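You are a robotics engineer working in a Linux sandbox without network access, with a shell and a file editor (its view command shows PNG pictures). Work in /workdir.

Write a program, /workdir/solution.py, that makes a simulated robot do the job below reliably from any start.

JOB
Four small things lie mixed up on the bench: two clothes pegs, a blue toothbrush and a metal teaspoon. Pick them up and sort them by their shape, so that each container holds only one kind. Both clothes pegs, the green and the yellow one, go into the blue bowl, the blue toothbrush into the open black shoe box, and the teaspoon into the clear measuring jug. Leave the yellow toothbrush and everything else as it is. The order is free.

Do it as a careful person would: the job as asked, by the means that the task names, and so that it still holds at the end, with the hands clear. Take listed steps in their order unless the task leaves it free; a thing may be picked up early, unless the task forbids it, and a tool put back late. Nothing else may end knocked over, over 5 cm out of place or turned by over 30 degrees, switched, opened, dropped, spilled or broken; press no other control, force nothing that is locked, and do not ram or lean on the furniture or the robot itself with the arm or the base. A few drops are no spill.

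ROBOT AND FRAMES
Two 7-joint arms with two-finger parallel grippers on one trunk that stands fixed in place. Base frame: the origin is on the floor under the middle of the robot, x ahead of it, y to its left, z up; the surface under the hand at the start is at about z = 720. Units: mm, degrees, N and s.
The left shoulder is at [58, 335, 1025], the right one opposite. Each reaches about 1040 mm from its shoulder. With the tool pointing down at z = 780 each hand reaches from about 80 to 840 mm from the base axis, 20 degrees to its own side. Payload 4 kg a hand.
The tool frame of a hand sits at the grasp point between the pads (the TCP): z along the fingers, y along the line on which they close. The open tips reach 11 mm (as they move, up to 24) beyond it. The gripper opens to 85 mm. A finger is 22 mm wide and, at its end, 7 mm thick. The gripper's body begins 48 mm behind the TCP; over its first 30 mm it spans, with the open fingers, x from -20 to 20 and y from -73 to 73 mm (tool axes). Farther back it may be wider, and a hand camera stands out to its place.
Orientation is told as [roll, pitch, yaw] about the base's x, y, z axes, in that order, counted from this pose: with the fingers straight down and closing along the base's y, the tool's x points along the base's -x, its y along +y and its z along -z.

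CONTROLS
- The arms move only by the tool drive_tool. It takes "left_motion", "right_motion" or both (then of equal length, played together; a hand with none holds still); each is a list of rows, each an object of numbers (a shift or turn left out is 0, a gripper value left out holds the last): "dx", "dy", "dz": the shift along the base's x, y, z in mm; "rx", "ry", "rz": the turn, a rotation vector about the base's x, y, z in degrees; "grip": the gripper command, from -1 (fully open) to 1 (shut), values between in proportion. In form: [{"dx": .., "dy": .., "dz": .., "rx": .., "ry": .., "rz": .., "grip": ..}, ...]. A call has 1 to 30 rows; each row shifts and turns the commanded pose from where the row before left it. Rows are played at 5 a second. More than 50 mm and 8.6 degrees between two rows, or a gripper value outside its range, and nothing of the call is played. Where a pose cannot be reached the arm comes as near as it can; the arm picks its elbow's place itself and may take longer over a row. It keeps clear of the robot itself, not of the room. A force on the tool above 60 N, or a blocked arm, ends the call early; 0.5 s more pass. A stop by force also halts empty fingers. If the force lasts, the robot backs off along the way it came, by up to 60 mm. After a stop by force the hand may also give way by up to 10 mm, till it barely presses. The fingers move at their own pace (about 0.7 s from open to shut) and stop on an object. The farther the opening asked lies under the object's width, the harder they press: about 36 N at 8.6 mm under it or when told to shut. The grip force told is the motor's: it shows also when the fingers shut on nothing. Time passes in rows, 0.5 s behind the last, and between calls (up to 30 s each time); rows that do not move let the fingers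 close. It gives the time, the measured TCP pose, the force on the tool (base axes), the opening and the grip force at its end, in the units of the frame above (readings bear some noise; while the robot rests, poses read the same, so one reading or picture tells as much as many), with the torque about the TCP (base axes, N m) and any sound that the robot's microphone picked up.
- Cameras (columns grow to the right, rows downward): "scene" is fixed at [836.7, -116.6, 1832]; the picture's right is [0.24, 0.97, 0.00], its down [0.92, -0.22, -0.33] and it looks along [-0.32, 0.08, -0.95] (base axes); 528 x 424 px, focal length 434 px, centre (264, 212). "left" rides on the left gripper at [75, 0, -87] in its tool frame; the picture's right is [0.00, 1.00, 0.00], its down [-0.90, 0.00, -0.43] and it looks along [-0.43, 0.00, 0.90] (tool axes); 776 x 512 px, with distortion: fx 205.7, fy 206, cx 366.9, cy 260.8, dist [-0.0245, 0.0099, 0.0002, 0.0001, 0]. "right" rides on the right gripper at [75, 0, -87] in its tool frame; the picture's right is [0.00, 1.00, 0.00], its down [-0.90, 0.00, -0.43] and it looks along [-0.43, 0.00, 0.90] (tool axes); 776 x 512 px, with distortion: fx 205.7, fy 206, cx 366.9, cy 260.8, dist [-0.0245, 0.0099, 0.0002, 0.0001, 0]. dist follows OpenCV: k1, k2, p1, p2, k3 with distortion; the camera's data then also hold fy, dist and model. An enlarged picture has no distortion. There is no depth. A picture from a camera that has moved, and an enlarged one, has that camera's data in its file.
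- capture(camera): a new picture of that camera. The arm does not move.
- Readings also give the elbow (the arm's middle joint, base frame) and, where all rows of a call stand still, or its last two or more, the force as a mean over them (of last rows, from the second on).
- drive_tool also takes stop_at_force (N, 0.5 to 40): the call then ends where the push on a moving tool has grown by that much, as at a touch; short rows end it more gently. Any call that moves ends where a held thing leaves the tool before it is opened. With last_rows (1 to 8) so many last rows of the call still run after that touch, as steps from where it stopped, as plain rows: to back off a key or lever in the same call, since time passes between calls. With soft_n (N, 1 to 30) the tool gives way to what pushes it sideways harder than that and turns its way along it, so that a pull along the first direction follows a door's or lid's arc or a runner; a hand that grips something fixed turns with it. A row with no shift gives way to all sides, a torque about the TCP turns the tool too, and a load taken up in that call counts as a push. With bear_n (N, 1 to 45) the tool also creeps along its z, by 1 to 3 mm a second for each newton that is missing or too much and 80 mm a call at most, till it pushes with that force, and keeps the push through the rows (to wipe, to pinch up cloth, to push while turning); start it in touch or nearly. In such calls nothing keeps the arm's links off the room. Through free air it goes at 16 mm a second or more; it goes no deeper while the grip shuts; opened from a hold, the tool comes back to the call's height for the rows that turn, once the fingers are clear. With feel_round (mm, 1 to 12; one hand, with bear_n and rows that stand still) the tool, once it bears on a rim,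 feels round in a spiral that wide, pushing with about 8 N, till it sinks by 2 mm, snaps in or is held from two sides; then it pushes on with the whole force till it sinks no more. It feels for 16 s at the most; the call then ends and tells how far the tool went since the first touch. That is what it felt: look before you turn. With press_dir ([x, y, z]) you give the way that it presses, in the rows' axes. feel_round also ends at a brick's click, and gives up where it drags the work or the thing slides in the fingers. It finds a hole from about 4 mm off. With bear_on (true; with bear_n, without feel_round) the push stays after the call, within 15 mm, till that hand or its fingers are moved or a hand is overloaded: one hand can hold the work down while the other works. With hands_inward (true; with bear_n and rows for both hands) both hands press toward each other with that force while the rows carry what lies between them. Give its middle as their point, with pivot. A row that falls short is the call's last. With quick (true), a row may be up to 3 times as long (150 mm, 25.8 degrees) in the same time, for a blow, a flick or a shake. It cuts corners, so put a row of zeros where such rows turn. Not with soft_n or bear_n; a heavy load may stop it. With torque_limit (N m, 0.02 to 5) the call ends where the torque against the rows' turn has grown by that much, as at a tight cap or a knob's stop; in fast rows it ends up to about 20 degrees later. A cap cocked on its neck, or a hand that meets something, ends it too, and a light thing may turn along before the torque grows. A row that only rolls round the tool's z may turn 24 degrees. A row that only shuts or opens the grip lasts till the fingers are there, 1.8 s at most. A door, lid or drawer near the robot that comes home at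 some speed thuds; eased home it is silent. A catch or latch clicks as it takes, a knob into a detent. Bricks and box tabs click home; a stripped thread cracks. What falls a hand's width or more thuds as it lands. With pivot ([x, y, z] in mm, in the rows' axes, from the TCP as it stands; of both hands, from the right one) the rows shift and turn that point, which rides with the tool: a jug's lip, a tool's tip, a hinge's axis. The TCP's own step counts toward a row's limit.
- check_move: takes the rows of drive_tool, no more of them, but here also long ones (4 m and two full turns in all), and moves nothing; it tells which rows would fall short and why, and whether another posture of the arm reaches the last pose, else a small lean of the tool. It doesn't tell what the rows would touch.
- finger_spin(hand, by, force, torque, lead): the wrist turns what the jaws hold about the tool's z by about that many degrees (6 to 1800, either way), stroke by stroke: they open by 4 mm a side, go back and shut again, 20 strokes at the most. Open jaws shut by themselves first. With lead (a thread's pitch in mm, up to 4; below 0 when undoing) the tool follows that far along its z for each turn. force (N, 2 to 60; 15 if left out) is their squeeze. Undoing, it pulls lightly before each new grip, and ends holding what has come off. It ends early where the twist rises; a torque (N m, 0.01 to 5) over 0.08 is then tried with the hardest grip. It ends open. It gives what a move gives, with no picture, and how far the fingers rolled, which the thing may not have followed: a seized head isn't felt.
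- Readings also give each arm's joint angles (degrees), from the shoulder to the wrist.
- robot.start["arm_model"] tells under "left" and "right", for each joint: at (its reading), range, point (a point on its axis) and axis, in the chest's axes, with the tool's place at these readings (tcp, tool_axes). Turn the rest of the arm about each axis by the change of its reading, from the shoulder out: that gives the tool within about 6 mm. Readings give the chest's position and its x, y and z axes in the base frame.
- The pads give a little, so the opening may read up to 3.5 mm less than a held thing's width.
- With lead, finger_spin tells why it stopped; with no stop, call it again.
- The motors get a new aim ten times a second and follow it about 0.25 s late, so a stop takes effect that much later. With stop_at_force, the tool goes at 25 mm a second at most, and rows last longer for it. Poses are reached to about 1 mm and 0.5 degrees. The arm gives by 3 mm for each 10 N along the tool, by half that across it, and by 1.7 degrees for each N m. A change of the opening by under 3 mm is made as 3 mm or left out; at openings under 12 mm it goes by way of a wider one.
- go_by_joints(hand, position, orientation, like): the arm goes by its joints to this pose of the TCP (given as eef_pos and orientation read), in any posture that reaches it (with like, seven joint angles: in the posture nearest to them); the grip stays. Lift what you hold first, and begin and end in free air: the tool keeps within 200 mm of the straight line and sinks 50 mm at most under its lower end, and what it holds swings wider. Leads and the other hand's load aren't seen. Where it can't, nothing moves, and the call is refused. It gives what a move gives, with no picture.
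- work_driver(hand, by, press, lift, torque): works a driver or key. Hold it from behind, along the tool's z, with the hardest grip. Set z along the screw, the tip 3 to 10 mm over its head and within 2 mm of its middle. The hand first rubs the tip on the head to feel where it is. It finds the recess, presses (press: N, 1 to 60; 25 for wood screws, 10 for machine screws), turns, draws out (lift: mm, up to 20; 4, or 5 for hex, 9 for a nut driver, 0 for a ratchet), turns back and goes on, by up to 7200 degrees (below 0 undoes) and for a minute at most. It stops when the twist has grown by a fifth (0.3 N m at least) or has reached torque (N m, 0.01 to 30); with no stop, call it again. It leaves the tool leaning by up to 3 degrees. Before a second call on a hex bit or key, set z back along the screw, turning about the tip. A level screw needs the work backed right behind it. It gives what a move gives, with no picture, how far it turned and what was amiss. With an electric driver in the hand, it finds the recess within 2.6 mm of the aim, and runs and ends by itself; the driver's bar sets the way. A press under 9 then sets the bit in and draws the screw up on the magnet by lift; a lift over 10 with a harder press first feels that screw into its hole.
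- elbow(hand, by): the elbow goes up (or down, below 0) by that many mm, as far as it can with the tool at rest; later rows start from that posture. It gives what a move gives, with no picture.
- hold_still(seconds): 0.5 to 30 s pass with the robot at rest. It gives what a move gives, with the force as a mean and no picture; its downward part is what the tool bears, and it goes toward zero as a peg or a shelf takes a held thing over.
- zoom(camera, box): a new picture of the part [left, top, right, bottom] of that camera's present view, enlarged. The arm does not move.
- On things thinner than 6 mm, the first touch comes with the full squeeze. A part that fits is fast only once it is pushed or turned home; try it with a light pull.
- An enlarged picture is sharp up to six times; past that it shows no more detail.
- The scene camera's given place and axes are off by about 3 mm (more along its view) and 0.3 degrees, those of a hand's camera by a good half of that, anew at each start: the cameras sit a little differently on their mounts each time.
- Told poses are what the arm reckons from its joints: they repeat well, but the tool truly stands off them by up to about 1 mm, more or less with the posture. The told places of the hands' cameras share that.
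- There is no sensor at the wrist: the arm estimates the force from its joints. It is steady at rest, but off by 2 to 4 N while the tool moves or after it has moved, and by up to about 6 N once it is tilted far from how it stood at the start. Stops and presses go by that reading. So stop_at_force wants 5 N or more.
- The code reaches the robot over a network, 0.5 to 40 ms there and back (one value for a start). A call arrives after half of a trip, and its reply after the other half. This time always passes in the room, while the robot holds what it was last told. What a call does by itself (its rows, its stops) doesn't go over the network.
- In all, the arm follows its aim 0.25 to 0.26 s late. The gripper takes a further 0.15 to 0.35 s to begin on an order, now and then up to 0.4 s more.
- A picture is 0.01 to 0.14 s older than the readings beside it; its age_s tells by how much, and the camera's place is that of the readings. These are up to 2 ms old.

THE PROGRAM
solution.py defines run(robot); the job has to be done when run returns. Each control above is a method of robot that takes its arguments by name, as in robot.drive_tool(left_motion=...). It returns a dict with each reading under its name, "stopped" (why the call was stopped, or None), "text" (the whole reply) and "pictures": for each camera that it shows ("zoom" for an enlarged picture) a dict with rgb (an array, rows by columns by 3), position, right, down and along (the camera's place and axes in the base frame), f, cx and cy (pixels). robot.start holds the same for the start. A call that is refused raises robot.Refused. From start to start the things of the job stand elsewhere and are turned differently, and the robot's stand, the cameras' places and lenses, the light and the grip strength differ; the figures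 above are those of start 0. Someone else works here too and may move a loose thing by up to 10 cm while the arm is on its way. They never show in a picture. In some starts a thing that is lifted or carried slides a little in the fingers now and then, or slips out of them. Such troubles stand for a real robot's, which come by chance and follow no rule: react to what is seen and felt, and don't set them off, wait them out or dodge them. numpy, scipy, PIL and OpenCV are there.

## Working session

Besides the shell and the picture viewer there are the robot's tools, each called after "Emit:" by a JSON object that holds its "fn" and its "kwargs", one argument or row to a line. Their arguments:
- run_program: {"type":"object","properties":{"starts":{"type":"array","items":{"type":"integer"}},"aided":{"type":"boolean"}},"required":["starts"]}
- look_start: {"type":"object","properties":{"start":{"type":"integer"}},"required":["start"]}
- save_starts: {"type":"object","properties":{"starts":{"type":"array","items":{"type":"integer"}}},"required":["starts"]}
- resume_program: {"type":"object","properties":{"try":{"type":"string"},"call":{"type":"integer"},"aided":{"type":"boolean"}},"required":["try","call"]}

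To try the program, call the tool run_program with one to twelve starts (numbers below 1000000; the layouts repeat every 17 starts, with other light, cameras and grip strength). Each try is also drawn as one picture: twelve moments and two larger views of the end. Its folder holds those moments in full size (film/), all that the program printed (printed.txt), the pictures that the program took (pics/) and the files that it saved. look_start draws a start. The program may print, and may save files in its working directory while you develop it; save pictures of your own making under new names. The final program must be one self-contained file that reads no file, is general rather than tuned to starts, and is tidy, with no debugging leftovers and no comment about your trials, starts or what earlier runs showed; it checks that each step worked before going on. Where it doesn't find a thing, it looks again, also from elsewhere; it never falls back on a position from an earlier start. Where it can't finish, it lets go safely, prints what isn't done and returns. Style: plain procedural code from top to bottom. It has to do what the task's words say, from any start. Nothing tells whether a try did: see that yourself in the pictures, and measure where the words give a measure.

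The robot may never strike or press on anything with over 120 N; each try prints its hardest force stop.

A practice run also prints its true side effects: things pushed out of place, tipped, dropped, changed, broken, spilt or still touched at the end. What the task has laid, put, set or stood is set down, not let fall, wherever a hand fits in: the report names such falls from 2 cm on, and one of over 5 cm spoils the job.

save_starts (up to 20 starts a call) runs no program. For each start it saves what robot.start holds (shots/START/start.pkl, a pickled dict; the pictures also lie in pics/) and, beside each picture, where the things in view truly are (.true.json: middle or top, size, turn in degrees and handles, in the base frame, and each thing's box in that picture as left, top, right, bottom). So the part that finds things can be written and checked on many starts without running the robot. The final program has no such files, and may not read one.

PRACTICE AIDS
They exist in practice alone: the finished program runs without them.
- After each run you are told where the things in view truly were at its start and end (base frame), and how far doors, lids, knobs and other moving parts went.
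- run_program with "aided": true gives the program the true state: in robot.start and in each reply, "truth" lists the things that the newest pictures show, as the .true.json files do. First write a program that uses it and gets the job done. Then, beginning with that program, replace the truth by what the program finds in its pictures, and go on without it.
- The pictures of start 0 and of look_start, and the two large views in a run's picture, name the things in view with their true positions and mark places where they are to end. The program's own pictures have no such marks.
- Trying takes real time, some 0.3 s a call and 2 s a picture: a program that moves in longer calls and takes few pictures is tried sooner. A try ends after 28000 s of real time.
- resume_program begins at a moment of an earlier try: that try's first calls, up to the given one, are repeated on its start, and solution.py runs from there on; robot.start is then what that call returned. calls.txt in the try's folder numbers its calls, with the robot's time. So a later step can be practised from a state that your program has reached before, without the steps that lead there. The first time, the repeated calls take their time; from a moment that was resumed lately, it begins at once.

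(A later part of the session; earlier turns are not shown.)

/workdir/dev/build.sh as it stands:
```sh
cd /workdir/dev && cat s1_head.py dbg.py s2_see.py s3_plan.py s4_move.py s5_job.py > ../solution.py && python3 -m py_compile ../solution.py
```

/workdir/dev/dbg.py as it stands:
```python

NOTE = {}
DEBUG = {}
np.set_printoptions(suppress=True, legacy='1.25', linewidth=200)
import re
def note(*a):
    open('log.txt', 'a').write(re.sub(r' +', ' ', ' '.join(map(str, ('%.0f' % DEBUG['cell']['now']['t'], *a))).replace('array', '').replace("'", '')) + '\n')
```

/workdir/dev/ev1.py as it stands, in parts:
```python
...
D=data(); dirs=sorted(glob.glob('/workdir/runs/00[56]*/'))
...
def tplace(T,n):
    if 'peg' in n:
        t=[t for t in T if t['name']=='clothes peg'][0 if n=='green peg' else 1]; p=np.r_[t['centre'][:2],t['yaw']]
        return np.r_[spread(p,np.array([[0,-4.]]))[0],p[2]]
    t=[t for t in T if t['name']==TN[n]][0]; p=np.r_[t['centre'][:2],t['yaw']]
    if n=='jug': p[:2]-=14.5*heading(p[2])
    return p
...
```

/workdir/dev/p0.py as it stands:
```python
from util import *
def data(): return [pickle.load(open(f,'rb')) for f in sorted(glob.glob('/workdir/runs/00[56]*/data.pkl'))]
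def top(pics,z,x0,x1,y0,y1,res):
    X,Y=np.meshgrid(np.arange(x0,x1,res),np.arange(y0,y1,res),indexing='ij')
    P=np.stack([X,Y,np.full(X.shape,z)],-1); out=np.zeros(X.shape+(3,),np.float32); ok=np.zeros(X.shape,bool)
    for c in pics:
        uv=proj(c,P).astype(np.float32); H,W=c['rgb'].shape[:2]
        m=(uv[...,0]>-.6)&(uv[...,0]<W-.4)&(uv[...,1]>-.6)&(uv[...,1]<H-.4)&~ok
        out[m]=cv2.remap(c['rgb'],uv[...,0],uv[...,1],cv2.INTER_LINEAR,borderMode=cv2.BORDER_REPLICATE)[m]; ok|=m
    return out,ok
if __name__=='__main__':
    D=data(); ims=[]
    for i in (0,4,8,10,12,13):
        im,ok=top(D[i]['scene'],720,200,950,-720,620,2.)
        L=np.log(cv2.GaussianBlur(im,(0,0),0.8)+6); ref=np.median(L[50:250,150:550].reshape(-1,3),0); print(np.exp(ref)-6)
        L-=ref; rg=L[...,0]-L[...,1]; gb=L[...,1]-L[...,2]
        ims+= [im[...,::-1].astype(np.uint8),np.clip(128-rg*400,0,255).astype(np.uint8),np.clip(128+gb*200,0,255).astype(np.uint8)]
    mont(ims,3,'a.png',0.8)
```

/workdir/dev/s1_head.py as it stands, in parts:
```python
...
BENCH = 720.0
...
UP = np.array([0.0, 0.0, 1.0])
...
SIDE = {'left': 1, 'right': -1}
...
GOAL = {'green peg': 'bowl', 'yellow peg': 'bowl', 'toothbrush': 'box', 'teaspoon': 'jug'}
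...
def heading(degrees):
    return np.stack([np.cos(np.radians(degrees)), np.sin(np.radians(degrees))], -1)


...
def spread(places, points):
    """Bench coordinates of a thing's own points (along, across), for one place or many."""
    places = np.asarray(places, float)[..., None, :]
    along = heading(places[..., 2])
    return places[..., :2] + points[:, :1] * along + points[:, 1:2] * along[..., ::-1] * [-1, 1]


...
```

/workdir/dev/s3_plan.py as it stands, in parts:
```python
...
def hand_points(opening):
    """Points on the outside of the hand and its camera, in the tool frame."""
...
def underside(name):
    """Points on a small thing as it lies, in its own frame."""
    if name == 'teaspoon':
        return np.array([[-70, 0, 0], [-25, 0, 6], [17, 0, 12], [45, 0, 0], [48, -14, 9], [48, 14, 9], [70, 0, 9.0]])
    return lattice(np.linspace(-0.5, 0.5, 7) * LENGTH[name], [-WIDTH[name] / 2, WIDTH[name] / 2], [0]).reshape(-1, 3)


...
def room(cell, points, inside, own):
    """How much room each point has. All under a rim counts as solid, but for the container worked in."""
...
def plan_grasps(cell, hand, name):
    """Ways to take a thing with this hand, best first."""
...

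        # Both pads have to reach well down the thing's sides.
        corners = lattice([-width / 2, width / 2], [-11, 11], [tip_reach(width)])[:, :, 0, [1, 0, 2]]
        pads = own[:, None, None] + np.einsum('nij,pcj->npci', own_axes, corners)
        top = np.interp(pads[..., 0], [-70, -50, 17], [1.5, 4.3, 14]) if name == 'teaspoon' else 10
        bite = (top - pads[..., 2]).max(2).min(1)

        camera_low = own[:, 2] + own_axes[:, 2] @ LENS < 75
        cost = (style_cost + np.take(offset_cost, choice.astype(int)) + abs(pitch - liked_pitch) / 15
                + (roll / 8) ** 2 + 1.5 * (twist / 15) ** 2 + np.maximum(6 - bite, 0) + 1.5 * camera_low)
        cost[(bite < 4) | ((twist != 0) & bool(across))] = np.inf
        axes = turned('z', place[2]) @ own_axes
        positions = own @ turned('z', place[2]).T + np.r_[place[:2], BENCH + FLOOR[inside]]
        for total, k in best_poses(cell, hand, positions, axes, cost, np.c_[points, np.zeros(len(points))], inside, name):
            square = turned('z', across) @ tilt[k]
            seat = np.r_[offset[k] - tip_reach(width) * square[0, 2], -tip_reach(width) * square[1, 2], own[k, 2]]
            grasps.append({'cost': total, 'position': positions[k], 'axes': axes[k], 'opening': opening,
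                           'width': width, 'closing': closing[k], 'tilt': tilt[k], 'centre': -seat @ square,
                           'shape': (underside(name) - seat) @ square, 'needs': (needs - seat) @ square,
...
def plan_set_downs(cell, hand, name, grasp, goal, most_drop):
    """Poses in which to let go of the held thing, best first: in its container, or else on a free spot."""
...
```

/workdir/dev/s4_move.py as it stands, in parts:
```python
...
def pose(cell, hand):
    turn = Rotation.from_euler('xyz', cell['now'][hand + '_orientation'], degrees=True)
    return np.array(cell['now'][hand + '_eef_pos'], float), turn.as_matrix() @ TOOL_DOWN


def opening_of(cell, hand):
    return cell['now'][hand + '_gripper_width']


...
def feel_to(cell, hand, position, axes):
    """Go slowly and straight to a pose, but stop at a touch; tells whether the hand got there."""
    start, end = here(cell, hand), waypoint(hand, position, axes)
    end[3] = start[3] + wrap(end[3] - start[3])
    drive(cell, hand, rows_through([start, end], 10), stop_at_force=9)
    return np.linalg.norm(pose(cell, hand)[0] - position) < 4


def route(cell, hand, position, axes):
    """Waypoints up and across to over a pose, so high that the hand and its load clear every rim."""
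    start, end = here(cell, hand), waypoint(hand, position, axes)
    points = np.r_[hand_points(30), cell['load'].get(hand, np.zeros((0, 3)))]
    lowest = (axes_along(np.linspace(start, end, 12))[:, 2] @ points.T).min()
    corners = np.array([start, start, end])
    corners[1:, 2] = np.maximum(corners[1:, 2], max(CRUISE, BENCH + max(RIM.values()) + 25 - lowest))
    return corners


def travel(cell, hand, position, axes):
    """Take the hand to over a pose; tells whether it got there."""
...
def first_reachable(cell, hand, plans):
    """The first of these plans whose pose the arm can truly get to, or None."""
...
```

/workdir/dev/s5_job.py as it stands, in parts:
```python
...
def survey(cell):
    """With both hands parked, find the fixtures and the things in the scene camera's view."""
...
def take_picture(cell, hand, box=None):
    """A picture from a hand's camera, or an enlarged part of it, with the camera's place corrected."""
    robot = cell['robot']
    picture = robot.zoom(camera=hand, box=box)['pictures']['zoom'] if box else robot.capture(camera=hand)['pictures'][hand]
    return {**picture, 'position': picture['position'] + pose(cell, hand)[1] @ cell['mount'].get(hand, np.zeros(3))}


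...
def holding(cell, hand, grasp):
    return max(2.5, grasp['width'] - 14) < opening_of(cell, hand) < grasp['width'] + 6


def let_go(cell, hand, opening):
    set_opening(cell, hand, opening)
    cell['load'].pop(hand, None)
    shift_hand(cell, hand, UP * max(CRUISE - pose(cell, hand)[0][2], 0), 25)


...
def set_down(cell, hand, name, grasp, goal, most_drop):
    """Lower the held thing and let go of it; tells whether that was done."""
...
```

```bash
cd /workdir && cat dev/s5_job.py; cat dev/brief.py; cat dev/ev7.py; cat dev/ev1.py | head -60
```

```text
# ---------------------------------------------------------------- looking

def is_sorted(cell, name):
    return name in cell['things'] and holder(cell, cell['things'][name]['place'][:2]) == GOAL[name]


def sight(cell, view, name):
    """Look for a thing in a view: on the bench, within the arms' reach, and not where it was sought in vain."""
    distances = [np.linalg.norm(view['cells'] - shoulder, axis=-1) for shoulder in SHOULDER.values()]
    allowed = over_bench(view, cell['bounds'], 20) & (np.minimum(*distances) < 800) & (view['cells'][..., 0] < 830)
    if view['from'] == 'scene':
        for spot in cell['in vain'][name]:
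            allowed &= np.linalg.norm(view['cells'] - spot, axis=-1) > 60
    return find_thing(view, name, cell['fixtures'], allowed)


def survey(cell):
    """With both hands parked, find the fixtures and the things in the scene camera's view."""
    for hand in SIDE:
        park(cell, hand)
    rows, columns = cell['robot'].start['pictures']['scene']['rgb'].shape[:2]
    boxes = [[left, top, left + columns // 2, top + rows // 2] for left in (0, columns // 2) for top in (0, rows // 2)]
    pictures = [cell['robot'].zoom(camera='scene', box=box)['pictures']['zoom'] for box in boxes]
    view = {**top_view(pictures, AREA_LOW, AREA_HIGH, 1.5, cell['tone']['scene']), 'from': 'scene'}
    cell['bounds'] = bench_bounds(view)
    for name in RIM:
        place = find_fixture(view, name, *cell['bounds'])
        known = cell['fixtures'].get(name)
        if place is not None and (known is None or np.linalg.norm(place[:2] - known[:2]) > 15):
            cell['fixtures'][name] = place
    cell['clutter'] = find_clutter(view, cell['bounds'], cell['fixtures'])
    for name in GOAL:
        thing = sight(cell, view, name)
        if thing and (thing['whole'] or not is_sorted(cell, name)):
            cell['things'][name] = thing
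        elif not is_sorted(cell, name):
            cell['things'].pop(name, None)
    note('survey', {k: v.round() for k, v in cell['fixtures'].items()}, {k: (v['place'].round(), round(v['fit'], 2)) for k, v in cell['things'].items()})


def hover(cell, hand, xy, yaws=np.arange(0.0, 360, 15)):
    """Hold the hand's camera over a point, at the one of these yaws that is easiest for the arm."""
    axes = turned('z', yaws) @ TOOL_DOWN
    outward = xy - 0.85 * LENS[0] * axes[:, :2, 0] - SHOULDER[hand]
    wanted = np.linalg.norm(outward, axis=1)
    distance = np.clip(wanted, 220, 670)
    positions = np.c_[SHOULDER[hand] + outward * (distance / wanted)[:, None], np.full(len(yaws), CRUISE)]
    yaw, middle = wrist_roll(hand, positions, axes)
    roll = wrap(yaw - middle)
    cost = (abs(wanted - distance) / 10 + abs(middle + roll - here(cell, hand)[3]) / 90 + np.maximum(abs(roll) - 120, 0) / 20
            + np.maximum(np.linalg.norm(positions[:, :2] - [450, 0], axis=1) - 400, 0) / 20)
    use(cell, hand)
    return travel(cell, hand, positions[np.argmin(cost)], axes[np.argmin(cost)])


def take_picture(cell, hand, box=None):
    """A picture from a hand's camera, or an enlarged part of it, with the camera's place corrected."""
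    robot = cell['robot']
    picture = robot.zoom(camera=hand, box=box)['pictures']['zoom'] if box else robot.capture(camera=hand)['pictures'][hand]
    return {**picture, 'position': picture['position'] + pose(cell, hand)[1] @ cell['mount'].get(hand, np.zeros(3))}


def shoot(cell, hand, xy):
    """An enlarged picture around a point, then the whole picture."""
    whole = take_picture(cell, hand)
    square = spread(np.r_[xy, here(cell, hand)[3]], lattice([-115, 115], [-115, 115]).reshape(-1, 2))
    pixels = np.clip(project(whole, np.c_[square, np.full(4, BENCH)]), 0, whole['rgb'].shape[1::-1])
    box = np.r_[pixels.min(0), pixels.max(0)].astype(int)
    return [take_picture(cell, hand, box.tolist()), whole] if min(box[2:] - box[:2]) > 40 else [whole]


def hand_view(cell, hand, pictures, xy, radius, step):
    grip = pose(cell, hand)[1], opening_of(cell, hand)
    return {**top_view(pictures, xy - radius, xy + radius, step, cell['tone'][hand], grip), 'from': hand}


def refit(cell, hand, picture, name):
    """Correct a container's place from a hand's picture; tells whether that shows it."""
    xy = cell['fixtures'][name][:2]
    view = hand_view(cell, hand, [picture], picture['position'][:2], 560, 2.5)
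    place = find_fixture(view, name, xy - 130, xy + 130)
    note('refit', name, cell['fixtures'][name].round(1), None if place is None else place.round(1), NOTE[name][0][:2])
    if place is not None:
        cell['fixtures'][name] = place
    return place is not None


def look_around(cell, hand, xy, name):
    """From where the hand is, note what lies around a point. Gives the named thing if it is seen."""
    pictures = shoot(cell, hand, xy)
    for other in set(GOAL.values()) & set(cell['fixtures']):
        if wall_distance(other, cell['fixtures'][other], xy) < 100:
            refit(cell, hand, pictures[-1], other)
    view = hand_view(cell, hand, pictures, xy, 210, 1.0)
    seen = {other: sight(cell, view, other) for other in GOAL}
    jug = cell['fixtures'].get('jug')
    if not seen['teaspoon'] and jug is not None and np.linalg.norm(jug[:2] - xy) < 30:
        if metal_in_jug(view, jug):
            seen['teaspoon'] = {'place': jug, 'whole': False, 'fit': 0}
        note('metal', NOTE['metal'])
    note('around', xy.round(), {k: (v['place'].round(1), round(v['fit'], 2)) for k, v in seen.items() if v})
    cell['things'].update({other: thing for other, thing in seen.items() if thing and (thing['whole'] or other == name)})
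    return seen[name]


def inspect(cell, hand, name):
    """Find a thing's exact place from above; tells whether it was seen whole."""
    for _ in range(3):
        xy = cell['things'][name]['place'][:2]
        hover(cell, hand, xy)
        thing = look_around(cell, hand, xy, name)
        if thing is None:
            cell['in vain'][name].append(xy)
            del cell['things'][name]
            return False
        if thing['whole'] and np.linalg.norm(thing['place'][:2] - xy) < 45:
            break
    if hand not in cell['mount'] and thing['whole']:
        calibrate(cell, hand, name)
    return True


def calibrate(cell, hand, name):
    """Seen from two opposite yaws, a thing seems to shift by twice the error of the camera's place."""
    first, first_axes = cell['things'][name]['place'], pose(cell, hand)[1]
    hover(cell, hand, first[:2], here(cell, hand)[3:4] + 180)
    thing = look_around(cell, hand, first[:2], name)
    if thing and thing['whole'] and np.linalg.norm(thing['place'][:2] - first[:2]) < 16:
        error = np.r_[first[:2] - thing['place'][:2], 0] / 2
        cell['mount'][hand] = -error @ first_axes
        note('mount', hand, cell['mount'][hand].round(1))
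        look_around(cell, hand, first[:2], name)


def nearer_hand(xy):
    return 'left' if xy[1] > 0 else 'right'


def check_container(cell, hand, name):
    """Look into a thing's container; tells whether it lies there."""
    xy = cell['fixtures'][GOAL[name]][:2]
    hover(cell, hand, xy)
    cell['things'].pop(name, None)
    look_around(cell, hand, xy, name)
    return is_sorted(cell, name)


def search(cell, name):
    """Look for a thing that the scene camera does not show: in its container, then all over the bench."""
    if GOAL[name] in cell['fixtures'] and check_container(cell, nearer_hand(cell['fixtures'][GOAL[name]]), name):
        return
    front = cell['bounds'][0][0]
    for xy in np.array([(90, -420), (90, -210), (310, -250), (310, -40), (90, 0), (90, 210), (310, 170), (310, 380), (90, 420)]) + [front, 0]:
        if name in cell['things']:
            return
        hover(cell, nearer_hand(xy), xy)
        look_around(cell, nearer_hand(xy), xy, name)


# ---------------------------------------------------------------- the job

def holding(cell, hand, grasp):
    return max(2.5, grasp['width'] - 14) < opening_of(cell, hand) < grasp['width'] + 6


def let_go(cell, hand, opening):
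    set_opening(cell, hand, opening)
    cell['load'].pop(hand, None)
    shift_hand(cell, hand, UP * max(CRUISE - pose(cell, hand)[0][2], 0), 25)


def choose_hand(cell, name):
    """The hand with the better grasp, and with the thing's container in reach."""
    costs = {}
    for hand in SIDE:
        grasps = plan_grasps(cell, hand, name)
        span = np.linalg.norm(cell['fixtures'][GOAL[name]][:2] - SHOULDER[hand])
        costs[hand] = (grasps[0]['cost'] if grasps else 50) + span / 200 + 20 * cell['failed'].count((name, hand))
    note('hands', name, costs)
    return min(costs, key=costs.get)


def pick(cell, hand, name):
    """Take a thing up. Gives the grasp, or None with the hand empty and clear."""
    grasp = first_reachable(cell, hand, plan_grasps(cell, hand, name))
    if grasp is None:
        cell['failed'].append((name, hand))
        return None
    note('grasp', name, hand, round(grasp['cost'], 1), grasp['NOTE'])
    place, axes = cell['things'][name]['place'], grasp['axes']
    set_opening(cell, hand, grasp['opening'])
    if not (travel(cell, hand, grasp['position'], axes) and feel_to(cell, hand, grasp['position'] + 5 * UP, axes)):
        let_go(cell, hand, grasp['opening'])
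        return None

    # It may have been moved meanwhile. Where a doubt has once proved idle, the hand goes on.
    picture = take_picture(cell, hand)
    doubted = cell['doubted'].pop(name, None)
    there = still_there(hand_view(cell, hand, [picture], place[:2], 130, 0.8), name, place)
    note('still', NOTE['still'], there)
    if not there and (doubted is None or np.linalg.norm(doubted[:2] - place[:2]) > 8):
        note('EVENT doubt', NOTE['still'])
        cell['doubted'][name] = place
        let_go(cell, hand, grasp['opening'])
        return None

    # Feel for the surface, and allow for the tips growing longer as they shut.
    shift_hand(cell, hand, -(grasp['closing'] + 13) * UP, 2, stop_at_force=7)
    note('touch', (pose(cell, hand)[0] - grasp['position']).round(1), grasp['closing'].round(1))
    if grasp['closing'] > 1.5:
        shift_hand(cell, hand, grasp['closing'] * UP)
    set_opening(cell, hand, max(grasp['width'] - 20, 0))
    note('shut', (pose(cell, hand)[0] - grasp['position']).round(1), opening_of(cell, hand), cell['now'][hand + '_contact_force'])
    if not holding(cell, hand, grasp):
        let_go(cell, hand, grasp['opening'])
        return None
    cell['load'][hand] = grasp['shape']
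    del cell['things'][name]
    return grasp


def aim(cell, hand, name, grasp):
    """Carry a thing over its container and find that anew; tells whether it is seen."""
    goal = GOAL[name]
    for _ in range(3):
        xy = cell['fixtures'][goal][:2]
        hover(cell, hand, xy)
        if not holding(cell, hand, grasp):
            return False
        if not refit(cell, hand, take_picture(cell, hand), goal):
            return False
        if np.linalg.norm(cell['fixtures'][goal][:2] - xy) < 25:
            return True
    return False


def set_down(cell, hand, name, grasp, goal, most_drop):
    """Lower the held thing and let go of it; tells whether that was done."""
    plan = first_reachable(cell, hand, plan_set_downs(cell, hand, name, grasp, goal, most_drop))
    if plan is None:
        return False
    note('set down', name, goal, round(plan['cost'], 1), plan['NOTE'])
    if not travel(cell, hand, plan['position'], plan['axes']) or not holding(cell, hand, grasp):
        return False
    feel_to(cell, hand, plan['position'] + UP, plan['axes'])
    note('lowered', (pose(cell, hand)[0] - plan['position']).round(1), opening_of(cell, hand), cell['now'][hand + '_contact_force'])
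    if np.linalg.norm(pose(cell, hand)[0] - plan['position']) > 16:
        return False
    let_go(cell, hand, release_opening(grasp))
    cell['things'][name] = {'place': np.r_[plan['middle'], 0], 'whole': False, 'fit': 0}
    return True


def deliver(cell, name):
    """One go at bringing a thing into its container, or at least to a better spot to take it from."""
    hand = choose_hand(cell, name)
    grasp = inspect(cell, hand, name) and not is_sorted(cell, name) and pick(cell, hand, name)
    if not grasp:
        return
    most_drop = 15 if cell['moved'].count(name) < 2 else 35
    plans = plan_set_downs(cell, hand, name, grasp, GOAL[name], most_drop)
    note('direct', plans and (plans[0]['cost'], plans[0]['NOTE']))
    if plans and plans[0]['cost'] < most_drop * 0.8:
        for _ in range(2):
            if (holding(cell, hand, grasp) and aim(cell, hand, name, grasp)
                    and set_down(cell, hand, name, grasp, GOAL[name], most_drop)):
                check_container(cell, hand, name)
                return
    cell['moved'].append(name)
    for _ in range(2):
        if holding(cell, hand, grasp) and set_down(cell, hand, name, grasp, None, 0):
            return
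    let_go(cell, hand, 30)
    survey(cell)


def run(robot):
    cell = {'robot': robot, 'now': robot.start, 'fixtures': {}, 'things': {}, 'mount': {}, 'load': {},
            'in vain': {name: [] for name in GOAL}, 'failed': [], 'moved': [], 'doubted': {}, 'tone': {}}
    DEBUG['cell'] = cell
    for camera, picture in robot.start['pictures'].items():
        grip = (pose(cell, camera)[1], opening_of(cell, camera)) if camera in SIDE else None
        cell['tone'][camera] = bench_tone(picture, grip)
    survey(cell)
    goes = dict.fromkeys(GOAL, 0)
    while True:
        left = [name for name in GOAL if not is_sorted(cell, name) and goes[name] < 8]
        if not left:
            survey(cell)
            left = [name for name in GOAL if not is_sorted(cell, name) and goes[name] < 8]
        if not left:
            break
        name = left[0]
        goes[name] += 1
        if name not in cell['things']:
            survey(cell)
        if name not in cell['things']:
            search(cell, name)
        if name in cell['things'] and not is_sorted(cell, name):
            deliver(cell, name)
    for name in GOAL:
        if not is_sorted(cell, name):
            print(f'Not done: the {name} is not in the {GOAL[name]}.')
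import sys,glob,re
for d in sorted(glob.glob('/workdir/runs/%s_*/'%sys.argv[1]),key=lambda d:int(re.findall(r'start(\d+)',d)[0])):
    out=[]
    for l in open(d+'log.txt').readlines()+open(d+'printed.txt').readlines():
        l=l.strip(); t=l.split(' ')[0]
        if ' grasp ' in l: m=re.search(r'grasp (\w+).* (left|right) ([\d.]+)',l); out.append('%s:%s%s(%s)'%(t,m[1][:3],m[2][0].upper(),m[3]))
        elif ' shut ' in l: out.append('w'+l.split('] ')[1].split(' ')[0])
        elif ' set down ' in l: m=re.search(r' (bowl|box|jug|None) ([\d.]+)',l); out.append('>%s(%s)'%(m[1],m[2]))
        elif ' survey ' in l: out.append('S')
        elif 'stopped' in l and 'as was asked' not in l: out.append('[%s %s]'%(t,l.split('stopped:')[1][:70]))
        elif ' metal ' in l: out.append('m'+l.split()[-1])
        elif 'out of reach' in l: out.append('OOR')
        elif ' EVENT ' in l or not t.isdigit(): out.append('{%s}'%l[:110])
    print(d.split('/')[-2][4:],'L%d'%(int(re.findall(r'start(\d+)',d)[0])%17),' '.join(out))
from ev1 import *
exec(open('s3_plan.py').read())
np.set_printoptions(legacy='1.25')
f=lambda t:' '.join('%g'%x for x in t)
for i,d in enumerate(D):
    T=d['truth']; fx={n:tplace(T,n) for n in ('bowl','box','jug')}; fx['rack']=np.r_[fx['box'][:2]+[18,-345],90]
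    if i==0: fx['rack']=np.r_[fx['box'][:2]+[-1,-352],90]
    cell={'fixtures':fx,'things':{n:{'place':tplace(T,n)} for n in GOAL},'clutter':{'low':np.zeros(2),'step':1,'away':np.full((2,2),200.)},'bounds':[[300,-700],[900,500]]}
    for n in GOAL:
        t0=time.time(); h='right' if n=='teaspoon' else 'left'
        G=plan_grasps(cell,h,n); s=''
        if not G: h='left' if h=='right' else 'right'; G=plan_grasps(cell,h,n); s='OTHER '
        if not G: print(i,n,'NO GRASP'); continue
        t1=time.time(); P=plan_set_downs(cell,h,n,G[0],GOAL[n],15)
        if G[0]['cost']>0.7 or not P or P[0]['cost']>2.5 or i==0: print(i,n[:6],s,'%.1f'%G[0]['cost'],f(G[0]['NOTE']),'| put','%.1f'%P[0]['cost'] if P else None,P and f(P[0]['NOTE']),'| %.1f %.1fs'%(t1-t0,time.time()-t1))
        if not P or P[0]['cost']>12:
            Q=plan_set_downs(cell,h,n,G[0],None,0); q=Q[0]; k=G[0]; old=cell['things'][n]
            e=q['position']+k['shape']@q['axes'].T
            cell['things'][n]={'place':np.r_[q['middle'],bearing(e[-1]-e[1 if n!='teaspoon' else 0])]}
            h='right' if n=='teaspoon' else 'left'; G2=plan_grasps(cell,h,n)
            print('     relocate %.1f'%q['cost'],f(q['NOTE']),'then %.1f'%G2[0]['cost'],f(G2[0]['NOTE']))
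        del cell['things'][n]
import sys,time
NOTE={}
exec(open('s1_head.py').read()); exec(open('s2_see.py').read())
from p0 import data,loadpic,mont,glob
D=data(); dirs=sorted(glob.glob('/workdir/runs/00[56]*/'))
TN={'bowl':'rinsing bowl','box':'shoe box','jug':'measuring jug','teaspoon':'teaspoon','toothbrush':'spare toothbrush'}
def tplace(T,n):
    if 'peg' in n:
        t=[t for t in T if t['name']=='clothes peg'][0 if n=='green peg' else 1]; p=np.r_[t['centre'][:2],t['yaw']]
        return np.r_[spread(p,np.array([[0,-4.]]))[0],p[2]]
    t=[t for t in T if t['name']==TN[n]][0]; p=np.r_[t['centre'][:2],t['yaw']]
    if n=='jug': p[:2]-=14.5*heading(p[2])
    return p
def err(p,q,mod=180):
    if p is None: return 'NONE'
    d=p[:2]-q[:2]; u=heading(q[2]); return '%4.1f %4.1f %4.1f'%(d@u,d[1]*u[0]-d[0]*u[1],(p[2]-q[2]+mod/2)%mod-mod/2 if mod else 0)
def sec(n):
    s,f=NOTE[n]; o=[a for a,b in zip(s,f) if np.linalg.norm(b[:2]-f[0][:2])>30]; return '[%.2f %.2f]'%(s[0],o[0] if o else 0)
def tones(dr):
    return {c:bench_tone(loadpic(dr+'pics/000_%s.png'%c),None if c=='scene' else (TOOL_DOWN,85)) for c in ('scene','left','right')}
if __name__=='__main__':
  for i,(d,dr) in enumerate(zip(D,dirs)):
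    tone=tones(dr); T=d['truth']; t0=time.time()
    if sys.argv[1]=='scene':
        v=top_view(d['scene'],AREA_LOW,AREA_HIGH,1.5,tone['scene']); C={}; s=''
        for n in RIM:
            C[n]=find_container(v,n); s+=f"{n} {err(C[n],tplace(T,n),180 if n=='box' else 0)} {sec(n)} | "
        for n in GOAL:
            f=find_thing(v,n,C); s+=f"{n[:5]} {err(f and f['place'],tplace(T,n),180 if 'peg' in n else 360)} {f['fit'] if f else 0:.2f} | "
        print(i,s,sec('teaspoon'),'%.1fs'%(time.time()-t0))
    else:
        s=''; names=iter(['green peg','yellow peg','toothbrush','bowl','teaspoon','box','jug']); C={n:tplace(T,n) for n in RIM}
        for c in d['close']:
            n=next(names); q=tplace(T,n); g=(c['pose'][1],0)
            if n in RIM:
                v=top_view(c['pics'][-1:],q[:2]-380,q[:2]+380,2.,tone[c['hand']],g)
                p=find_container(v,n,q+[20,-30,0],150); s+=f"{n} {err(p,q,180 if n=='box' else 0)} {sec(n)} | "
            else:
                v=top_view(c['pics'][:1],q[:2]-170,q[:2]+170,0.8,tone[c['hand']],g)
                f=find_thing(v,n,C); s+=f"{n[:5]} {err(f and f['place'],q,180 if 'peg' in n else 360)} {f['fit'] if f else 0:.2f} | "
        print(i,s,sec('teaspoon'),'%.1fs'%(time.time()-t0))
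```

View /workdir/start0/pics/000_scene.png

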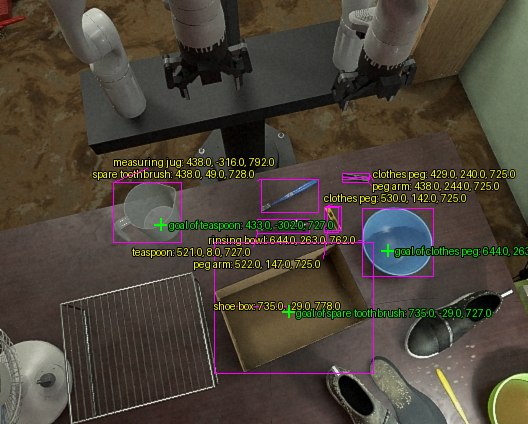

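```bash
cd /workdir/dev && time python3 ev7.py; ls /workdir/runs; cat ev8.py
```

```text
0 green   0.0 0 43 0 0 0 0 0 9.7 65 | put 0.7 0 0 225 0 0 15 | 0.5 0.2s
0 yellow  0.0 0 43 0 0 0 0 0 9.7 27 | put 0.7 0 0 225 0 0 15 | 0.3 0.2s
0 toothb  0.0 0 40 0 0 0 0 180 9.7 66 | put 2.1 0 0 285 -22 0 21 | 0.3 0.2s
0 teaspo  0.0 0 35 -26 0 0 -40 180 6.3 27 | put 6.3 -22 0 30 64 0 6 | 0.2 1.0s
1 green   6.7 0 31 -10 -15 0 -32 180 9.7 14 | put 1.8 0 0 15 22 0 18 | 1.1 0.5s
1 yellow  6.6 90 85 0 0 0 -22 180 9.7 13 | put 13.0 10 0 30 12 10 4 | 0.6 5.5s
     relocate 0.6 400 0 15 0 0 38 then 1.0 0 31 0 0 0 0 180 9.7 16
1 teaspo  1.2 0 35 -26 0 0 -22 0 6 53 | put None [] | 0.2 0.7s
     relocate 0.5 450 -125 300 0 0 32 then 0.3 0 35 -26 0 0 -40 180 6.3 45
2 green   2.9 0 43 0 0 0 40 0 9.7 15 | put 2.0 0 0 180 -22 0 16 | 0.4 0.4s
2 teaspo  1.7 0 35 -26 0 0 -40 180 6.3 14 | put 7.4 -22 0 75 64 0 6 | 0.3 0.8s
3 teaspo  1.2 0 35 -26 0 0 -22 180 6 114 | put None [] | 0.2 0.8s
     relocate 0.5 450 50 60 0 0 32 then 0.0 0 35 -26 0 0 -40 180 6.3 45
4 yellow  0.8 0 43 0 0 0 12 0 9.7 25 | put 1.2 0 0 45 -12 0 16 | 0.3 0.3s
4 teaspo  13.4 0 35 -17 -15 8 40 0 6.1 7 | put None [] | 0.3 0.4s
     relocate 0.7 375 -75 255 0 0 25 then 1.2 0 35 -26 0 0 -22 0 6 56
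5 green   5.5 90 85 0 0 0 22 0 9.7 17 | put 13.5 -10 0 240 -12 10 4 | 0.7 6.0s
     relocate 0.5 400 -25 135 0 0 68 then 0.0 0 43 0 0 0 0 0 9.7 57
5 teaspo  1.7 0 35 -26 0 0 -22 180 6 15 | put None [] | 0.2 0.7s
     relocate 0.5 450 50 60 0 0 31 then 0.0 0 35 -26 0 0 -40 180 6.3 45
6 green   0.0 0 43 0 0 0 0 180 9.7 83 | put 2.6 0 0 0 0 0 15 | 0.4 0.2s
6 yellow  3.0 0 43 0 -15 0 -22 180 9.7 17 | put 2.7 0 0 75 12 0 16 | 0.3 0.4s
6 teaspo  1.2 0 35 -26 0 0 -22 0 6 30 | put None [] | 0.3 0.8s
     relocate 0.8 450 -50 300 0 0 22 then 0.4 0 35 -26 0 0 -40 180 6.3 44
7 teaspo  0.0 0 35 -26 0 0 -40 180 6.3 132 | put 6.3 -22 0 90 64 0 6 | 0.2 0.8s
8 green   1.8 0 31 0 0 0 -12 0 9.7 22 | put 2.1 0 0 255 22 0 18 | 0.4 0.4s
8 yellow  1.5 0 43 0 0 0 -22 180 9.7 24 | put 1.5 0 0 75 12 0 16 | 0.4 0.3s
8 teaspo  2.7 0 35 -26 0 0 0 180 9.1 20 | put None [] | 0.2 0.5s
     relocate 0.5 425 -125 285 0 0 29 then 0.7 0 35 -26 0 0 -40 180 6.3 45
9 teaspo  3.9 0 35 -26 0 0 12 0 9 15 | put None [] | 0.2 0.5s
     relocate 0.0 475 -125 285 0 0 24 then 0.6 0 35 -26 0 0 -40 180 6.3 45
10 teaspo  0.0 0 35 -26 0 0 -40 180 6.3 130 | put 6.7 -22 0 90 64 0 6 | 0.3 0.9s
11 teaspo  0.5 0 35 -26 0 0 -32 180 6.1 37 | put 9.8 -16 0 75 58 10 5 | 0.2 0.8s
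12 yellow  0.8 0 43 0 0 0 12 0 9.7 25 | put 1.3 0 0 270 0 0 12 | 0.3 0.4s
12 teaspo  0.0 0 35 -26 0 0 -40 180 6.3 29 | put 7.5 -22 0 90 64 0 6 | 0.3 0.9s
13 yellow  2.1 0 43 0 0 0 32 0 9.7 19 | put 2.0 0 0 255 -22 0 18 | 0.4 0.5s
13 teaspo  1.2 0 35 -26 0 0 -22 0 6 34 | put None [] | 0.2 0.7s
     relocate 0.5 450 -125 300 0 0 32 then 0.3 0 35 -26 0 0 -40 180 6.3 45
14 yellow  1.0 0 43 0 0 0 -12 180 9.7 16 | put 1.2 0 0 75 12 0 16 | 0.4 0.3s
14 teaspo  0.0 0 35 -26 0 0 -40 180 6.3 32 | put 8.0 -22 0 75 64 0 6 | 0.2 0.9s
15 green   1.5 0 43 0 0 0 22 0 9.7 18 | put 1.2 0 0 225 -12 0 16 | 0.4 0.2s
15 teaspo  0.0 0 35 -26 0 0 -40 180 6.3 124 | put 7.5 -22 0 90 64 0 6 | 0.2 0.9s
16 teaspo  0.0 0 35 -26 0 0 -40 180 6.3 87 | put 6.3 -22 0 45 64 0 6 | 0.2 0.8s
002_start0
003_start0
004_start0
005_start17
005_start18
005_start19
005_start20
005_start21
005_start22
005_start23
005_start24
005_start25
006_start26
006_start27
006_start28
006_start29
006_start30
006_start31
006_start32
006_start33
007_start0
008_start0
009_start35
009_start36
009_start37
009_start38
009_start39
009_start40
010_start41
010_start44
from ev1 import *
exec(open('s3_plan.py').read())
cell={'fixtures':{'jug':np.zeros(3)},'things':{},'clutter':{'low':np.zeros(2),'step':1,'away':np.full((2,2),200.)}}
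print(len(hand_points(20)))
for opening in (15,21):
 pts=hand_points(opening)
 for off in (-29,-38,-48):
  for pitch in (0,-12,-25,-35):
    tilt=turned('y',pitch)@TOOL_DOWN; own=np.r_[off,0,0]-tip_reach(9)*tilt[:,2]; own[2]=1.2-(tilt[2]@hand_points(9).T).min()
    shape=(underside('teaspoon')-own)@tilt; centre=-own@tilt; out=[]
    for want in (6,10):
      best=None
      for drop in range(0,50,2):
        for slope in range(40,90,5):
          for a in range(-36,13,4):
            A=turned('y',slope)@tilt; p=np.r_[np.array([a,0])-A[:2]@centre,BENCH+4+drop-(A[2]@shape.T).min()]
            g=min(room(cell,p+pts@A.T,'jug',None).min(),room(cell,p+shape@A.T,'jug',None).min()+3)
            if g>=want and (best is None or g>best[3]): best=(drop,slope,a,round(g))
        if best: break
      out.append(best)
    print(opening,off,pitch,out)
real	1m5.675s
user	1m24.836s
sys	0m0.977s
```

```bash
cd /workdir/dev && python3 - <<'E'
s=open('s3_plan.py').read()
s=s.replace("""        cost = (style_cost + np.take(offset_cost, choice.astype(int)) + abs(pitch - liked_pitch) / 15
                + (roll / 8) ** 2 + 1.5 * (twist / 15) ** 2 + np.maximum(6 - bite, 0) + 1.5 * camera_low)
""","""        pitch_cost = np.minimum(abs(pitch - liked_pitch) / 8, 4 * (liked_pitch != 0) + abs(pitch) / 15)
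        cost = (style_cost + np.take(offset_cost, choice.astype(int)) + pitch_cost + 1.5 * camera_low
                + (roll / 8) ** 2 + 1.5 * (twist / 15) ** 2 + np.maximum(6 - bite, 0))
""")
s=s.replace("np.minimum(abs(pitch - liked_pitch) / 8, 4 * (liked_pitch != 0) + abs(pitch) / 15)","np.where(abs(pitch - liked_pitch) < 10, abs(pitch - liked_pitch), abs(pitch) + 1.5 * abs(liked_pitch)) / 15")
open('s3_plan.py','w').write(s)
E
cat > ev10.py <<'E'
from ev1 import *
exec(open('s3_plan.py').read())
np.set_printoptions(legacy='1.25')
from multiprocessing import Pool
def job(i):
    rng=np.random.default_rng(i); d=D[i]; out=[]
    T=d['truth']; fx={n:tplace(T,n) for n in ('bowl','box','jug')}; fx['rack']=np.r_[fx['box'][:2]+[18,-345],90]
    cell={'fixtures':fx,'things':{n:{'place':tplace(T,n)} for n in GOAL},'clutter':{'low':np.zeros(2),'step':1,'away':np.full((2,2),200.)},'bounds':[[300,-700],[900,500]]}
    for n in GOAL:
        p0=cell['things'][n]['place']; k=0
        while k<5:
            p=p0+np.r_[rng.uniform(50,100)*heading(rng.uniform(0,360)),rng.uniform(-30,30)]
            pts=np.c_[spread(p,underside(n)[:,:2]),np.full(len(underside(n)),BENCH+5)]
            if room(cell,pts,None,n).min()<1 or pts[:,0].min()<330: continue
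            k+=1; cell['things'][n]['place']=p
            c=min([g['cost'] for h in SIDE for g in plan_grasps(cell,h,n)[:1]],default=99)
            out.append((i,n,c,room(cell,pts,None,n).min(),*p))
        del cell['things'][n]
    return out
if __name__=='__main__':
    R=sum(Pool(4).map(job,range(17)),[])
    for n in GOAL:
        c=np.array([r[2] for r in R if r[1]==n]); print(n,len(c),'none',(c==99).sum(),'>10',((c>10)&(c<99)).sum(),'>5',((c>5)&(c<=10)).sum())
    for r in R:
        if r[2]==99: print(r[0],r[1],np.round(r[3:]))
E
nproc; export OMP_NUM_THREADS=1 OPENBLAS_NUM_THREADS=1; python3 ev7.py | grep -A1 teaspo | grep -v '^--' | grep -E 'teaspo|reloc'; time python3 ev10.py
```

```text
2
0 teaspo  0.0 0 35 -26 0 0 -40 180 6.3 27 | put 6.3 -22 0 30 64 0 6 | 0.2 1.0s
1 teaspo  1.5 0 35 -26 -15 0 -40 180 6.1 76 | put 6.3 -22 0 30 64 0 6 | 0.2 0.8s
2 teaspo  1.7 0 35 -26 0 0 -40 180 6.3 14 | put 7.4 -22 0 75 64 0 6 | 0.2 0.8s
3 teaspo  1.5 0 35 -26 15 0 -40 180 6.1 110 | put 6.8 -22 0 90 64 0 6 | 0.2 0.9s
4 teaspo  14.8 0 35 -17 -15 8 40 0 6.1 7 | put None [] | 0.4 0.4s
     relocate 0.7 375 -75 255 0 0 25 then 2.0 0 35 -26 0 0 -32 0 6.1 52
5 teaspo  3.0 0 35 -6 0 0 -32 180 9 17 | put None [] | 0.2 0.8s
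     relocate 0.5 450 50 60 0 0 30 then 0.0 0 35 -26 0 0 -40 180 6.3 45
6 teaspo  1.7 0 35 -26 0 0 -32 180 6.1 32 | put 9.8 -16 0 0 58 10 5 | 0.2 0.9s
7 teaspo  0.0 0 35 -26 0 0 -40 180 6.3 132 | put 6.3 -22 0 90 64 0 6 | 0.2 0.8s
8 teaspo  4.0 0 35 -26 0 0 0 180 9.1 20 | put None [] | 0.2 0.5s
     relocate 0.5 425 -125 285 0 0 29 then 0.7 0 35 -26 0 0 -40 180 6.3 45
9 teaspo  5.2 0 35 -26 0 0 12 0 9 15 | put None [] | 0.2 0.5s
     relocate 0.0 475 -125 285 0 0 24 then 0.6 0 35 -26 0 0 -40 180 6.3 45
10 teaspo  0.0 0 35 -26 0 0 -40 180 6.3 130 | put 6.7 -22 0 90 64 0 6 | 0.2 0.8s
11 teaspo  0.5 0 35 -26 0 0 -32 180 6.1 37 | put 9.8 -16 0 75 58 10 5 | 0.2 0.8s
12 teaspo  0.0 0 35 -26 0 0 -40 180 6.3 29 | put 7.5 -22 0 90 64 0 6 | 0.2 0.9s
13 teaspo  1.4 0 35 -26 0 0 -40 180 6.3 31 | put 6.4 -22 0 90 64 0 6 | 0.2 0.8s
14 teaspo  0.0 0 35 -26 0 0 -40 180 6.3 32 | put 8.0 -22 0 75 64 0 6 | 0.2 0.9s
15 teaspo  0.0 0 35 -26 0 0 -40 180 6.3 124 | put 7.5 -22 0 90 64 0 6 | 0.2 0.9s
16 teaspo  0.0 0 35 -26 0 0 -40 180 6.3 87 | put 6.3 -22 0 45 64 0 6 | 0.2 1.0s
green peg 85 none 0 >10 0 >5 3
yellow peg 85 none 1 >10 1 >5 9
toothbrush 85 none 1 >10 4 >5 2
teaspoon 85 none 4 >10 3 >5 5
1 teaspoon [  24.  432. -204.   11.]
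4 teaspoon [  8. 696.  80. 184.]
6 toothbrush [  4. 421.   2.  60.]
8 teaspoon [   5.  412. -325.   10.]
13 teaspoon [  17.  487. -103.  -86.]
14 yellow peg [  3. 478.  66. -66.]
real	3m5.455s
user	4m34.105s
sys	0m21.444s
```

```bash
cd /workdir/dev && python3 - <<'E'
s=open('s5_job.py').read()
s=s.replace("""    picture = robot.zoom(camera=hand, box=box)['pictures']['zoom'] if box else robot.capture(camera=hand)['pictures'][hand]
""","""    reply = robot.zoom(camera=hand, box=box) if box else robot.capture(camera=hand)
    note_truth(cell, hand, reply)
    picture = reply['pictures']['zoom' if box else hand]
""")
s=s.replace("""    cell['load'][hand] = grasp['shape']
    del cell['things'][name]
""","""    cell['load'][hand] = {**grasp, 'middle': place[:2]}
    del cell['things'][name]
    DEBUG['held'] = name; take_picture(cell, hand)  # NOTE
""")
s=s.replace("""def set_down(cell, hand, name, grasp, goal, most_drop):
    \"\"\"Lower the held thing and let go of it; tells whether that was done.\"\"\"
    plan = first_reachable(cell, hand, plan_set_downs(cell, hand, name, grasp, goal, most_drop))
    if plan is None:
        return False
    note('set down', name, goal, round(plan['cost'], 1), plan['NOTE'])
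    if not travel(cell, hand, plan['position'], plan['axes']) or not holding(cell, hand, grasp):
        return False
    feel_to(cell, hand, plan['position'] + UP, plan['axes'])
""","""def set_down(cell, hand, name, grasp, goal, most_drop):
    \"\"\"Lower the held thing and let go of it; tells whether that was done.\"\"\"
    plan = first_reachable(cell, hand, plan_set_downs(cell, hand, name, grasp, goal, most_drop))
    if plan is None:
        return False
    note('set down', name, goal, round(plan['cost'], 1), plan['NOTE'])
    if not travel(cell, hand, plan['position'], plan['axes']) or not holding(cell, hand, grasp):
        return False
    take_picture(cell, hand)  # NOTE
    feel_to(cell, hand, plan['position'] + UP, plan['axes'])
    take_picture(cell, hand)  # NOTE
""")
s=s.replace("""    let_go(cell, hand, 30)
    survey(cell)
""","""    note('EVENT lost or stuck', opening_of(cell, hand))
    put_back(cell, hand)
    survey(cell)
""")
s=s.replace("""def choose_hand(""","""def put_back(cell, hand):
    \"\"\"If the hand still holds its thing, lay that where it was taken from.\"\"\"
    grasp = cell['load'][hand]
    if holding(cell, hand, grasp):
        travel(cell, hand, grasp['position'], grasp['axes'])
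        feel_to(cell, hand, grasp['position'], grasp['axes'])
    let_go(cell, hand, grasp['opening'])


def choose_hand(""")
open('s5_job.py','w').write(s)
s=open('s4_move.py').read()
s=s.replace("""    points = np.r_[hand_points(30), cell['load'].get(hand, np.zeros((0, 3)))]
""","""    points = np.r_[hand_points(30), cell['load'][hand]['shape']] if hand in cell['load'] else hand_points(30)
""")
open('s4_move.py','w').write(s)
open('dbg.py','a').write('''
def note_truth(cell, hand, reply):
    if hand in cell['load'] and reply.get('truth'):
        key = {'teaspoon': 'teaspoon', 'toothbrush': 'spare toothbrush'}.get(DEBUG['held'], 'clothes peg')
        p, a = pose(cell, hand)
        ts = [t for t in reply['truth'] if t['name'] == key]
        if ts:
            t = min(ts, key=lambda t: np.linalg.norm(t['centre'] - p))
            note('inhand', DEBUG['held'], ((t['centre'] - p) @ a).round(1), 'exp', cell['load'][hand]['centre'].round(1), 'w', opening_of(cell, hand), {k: v for k, v in t.items() if k not in ('name', 'centre', 'box')})
''')
E
cd .. && sh dev/build.sh && python3 -c "import solution"
```

```text
(no output)
```

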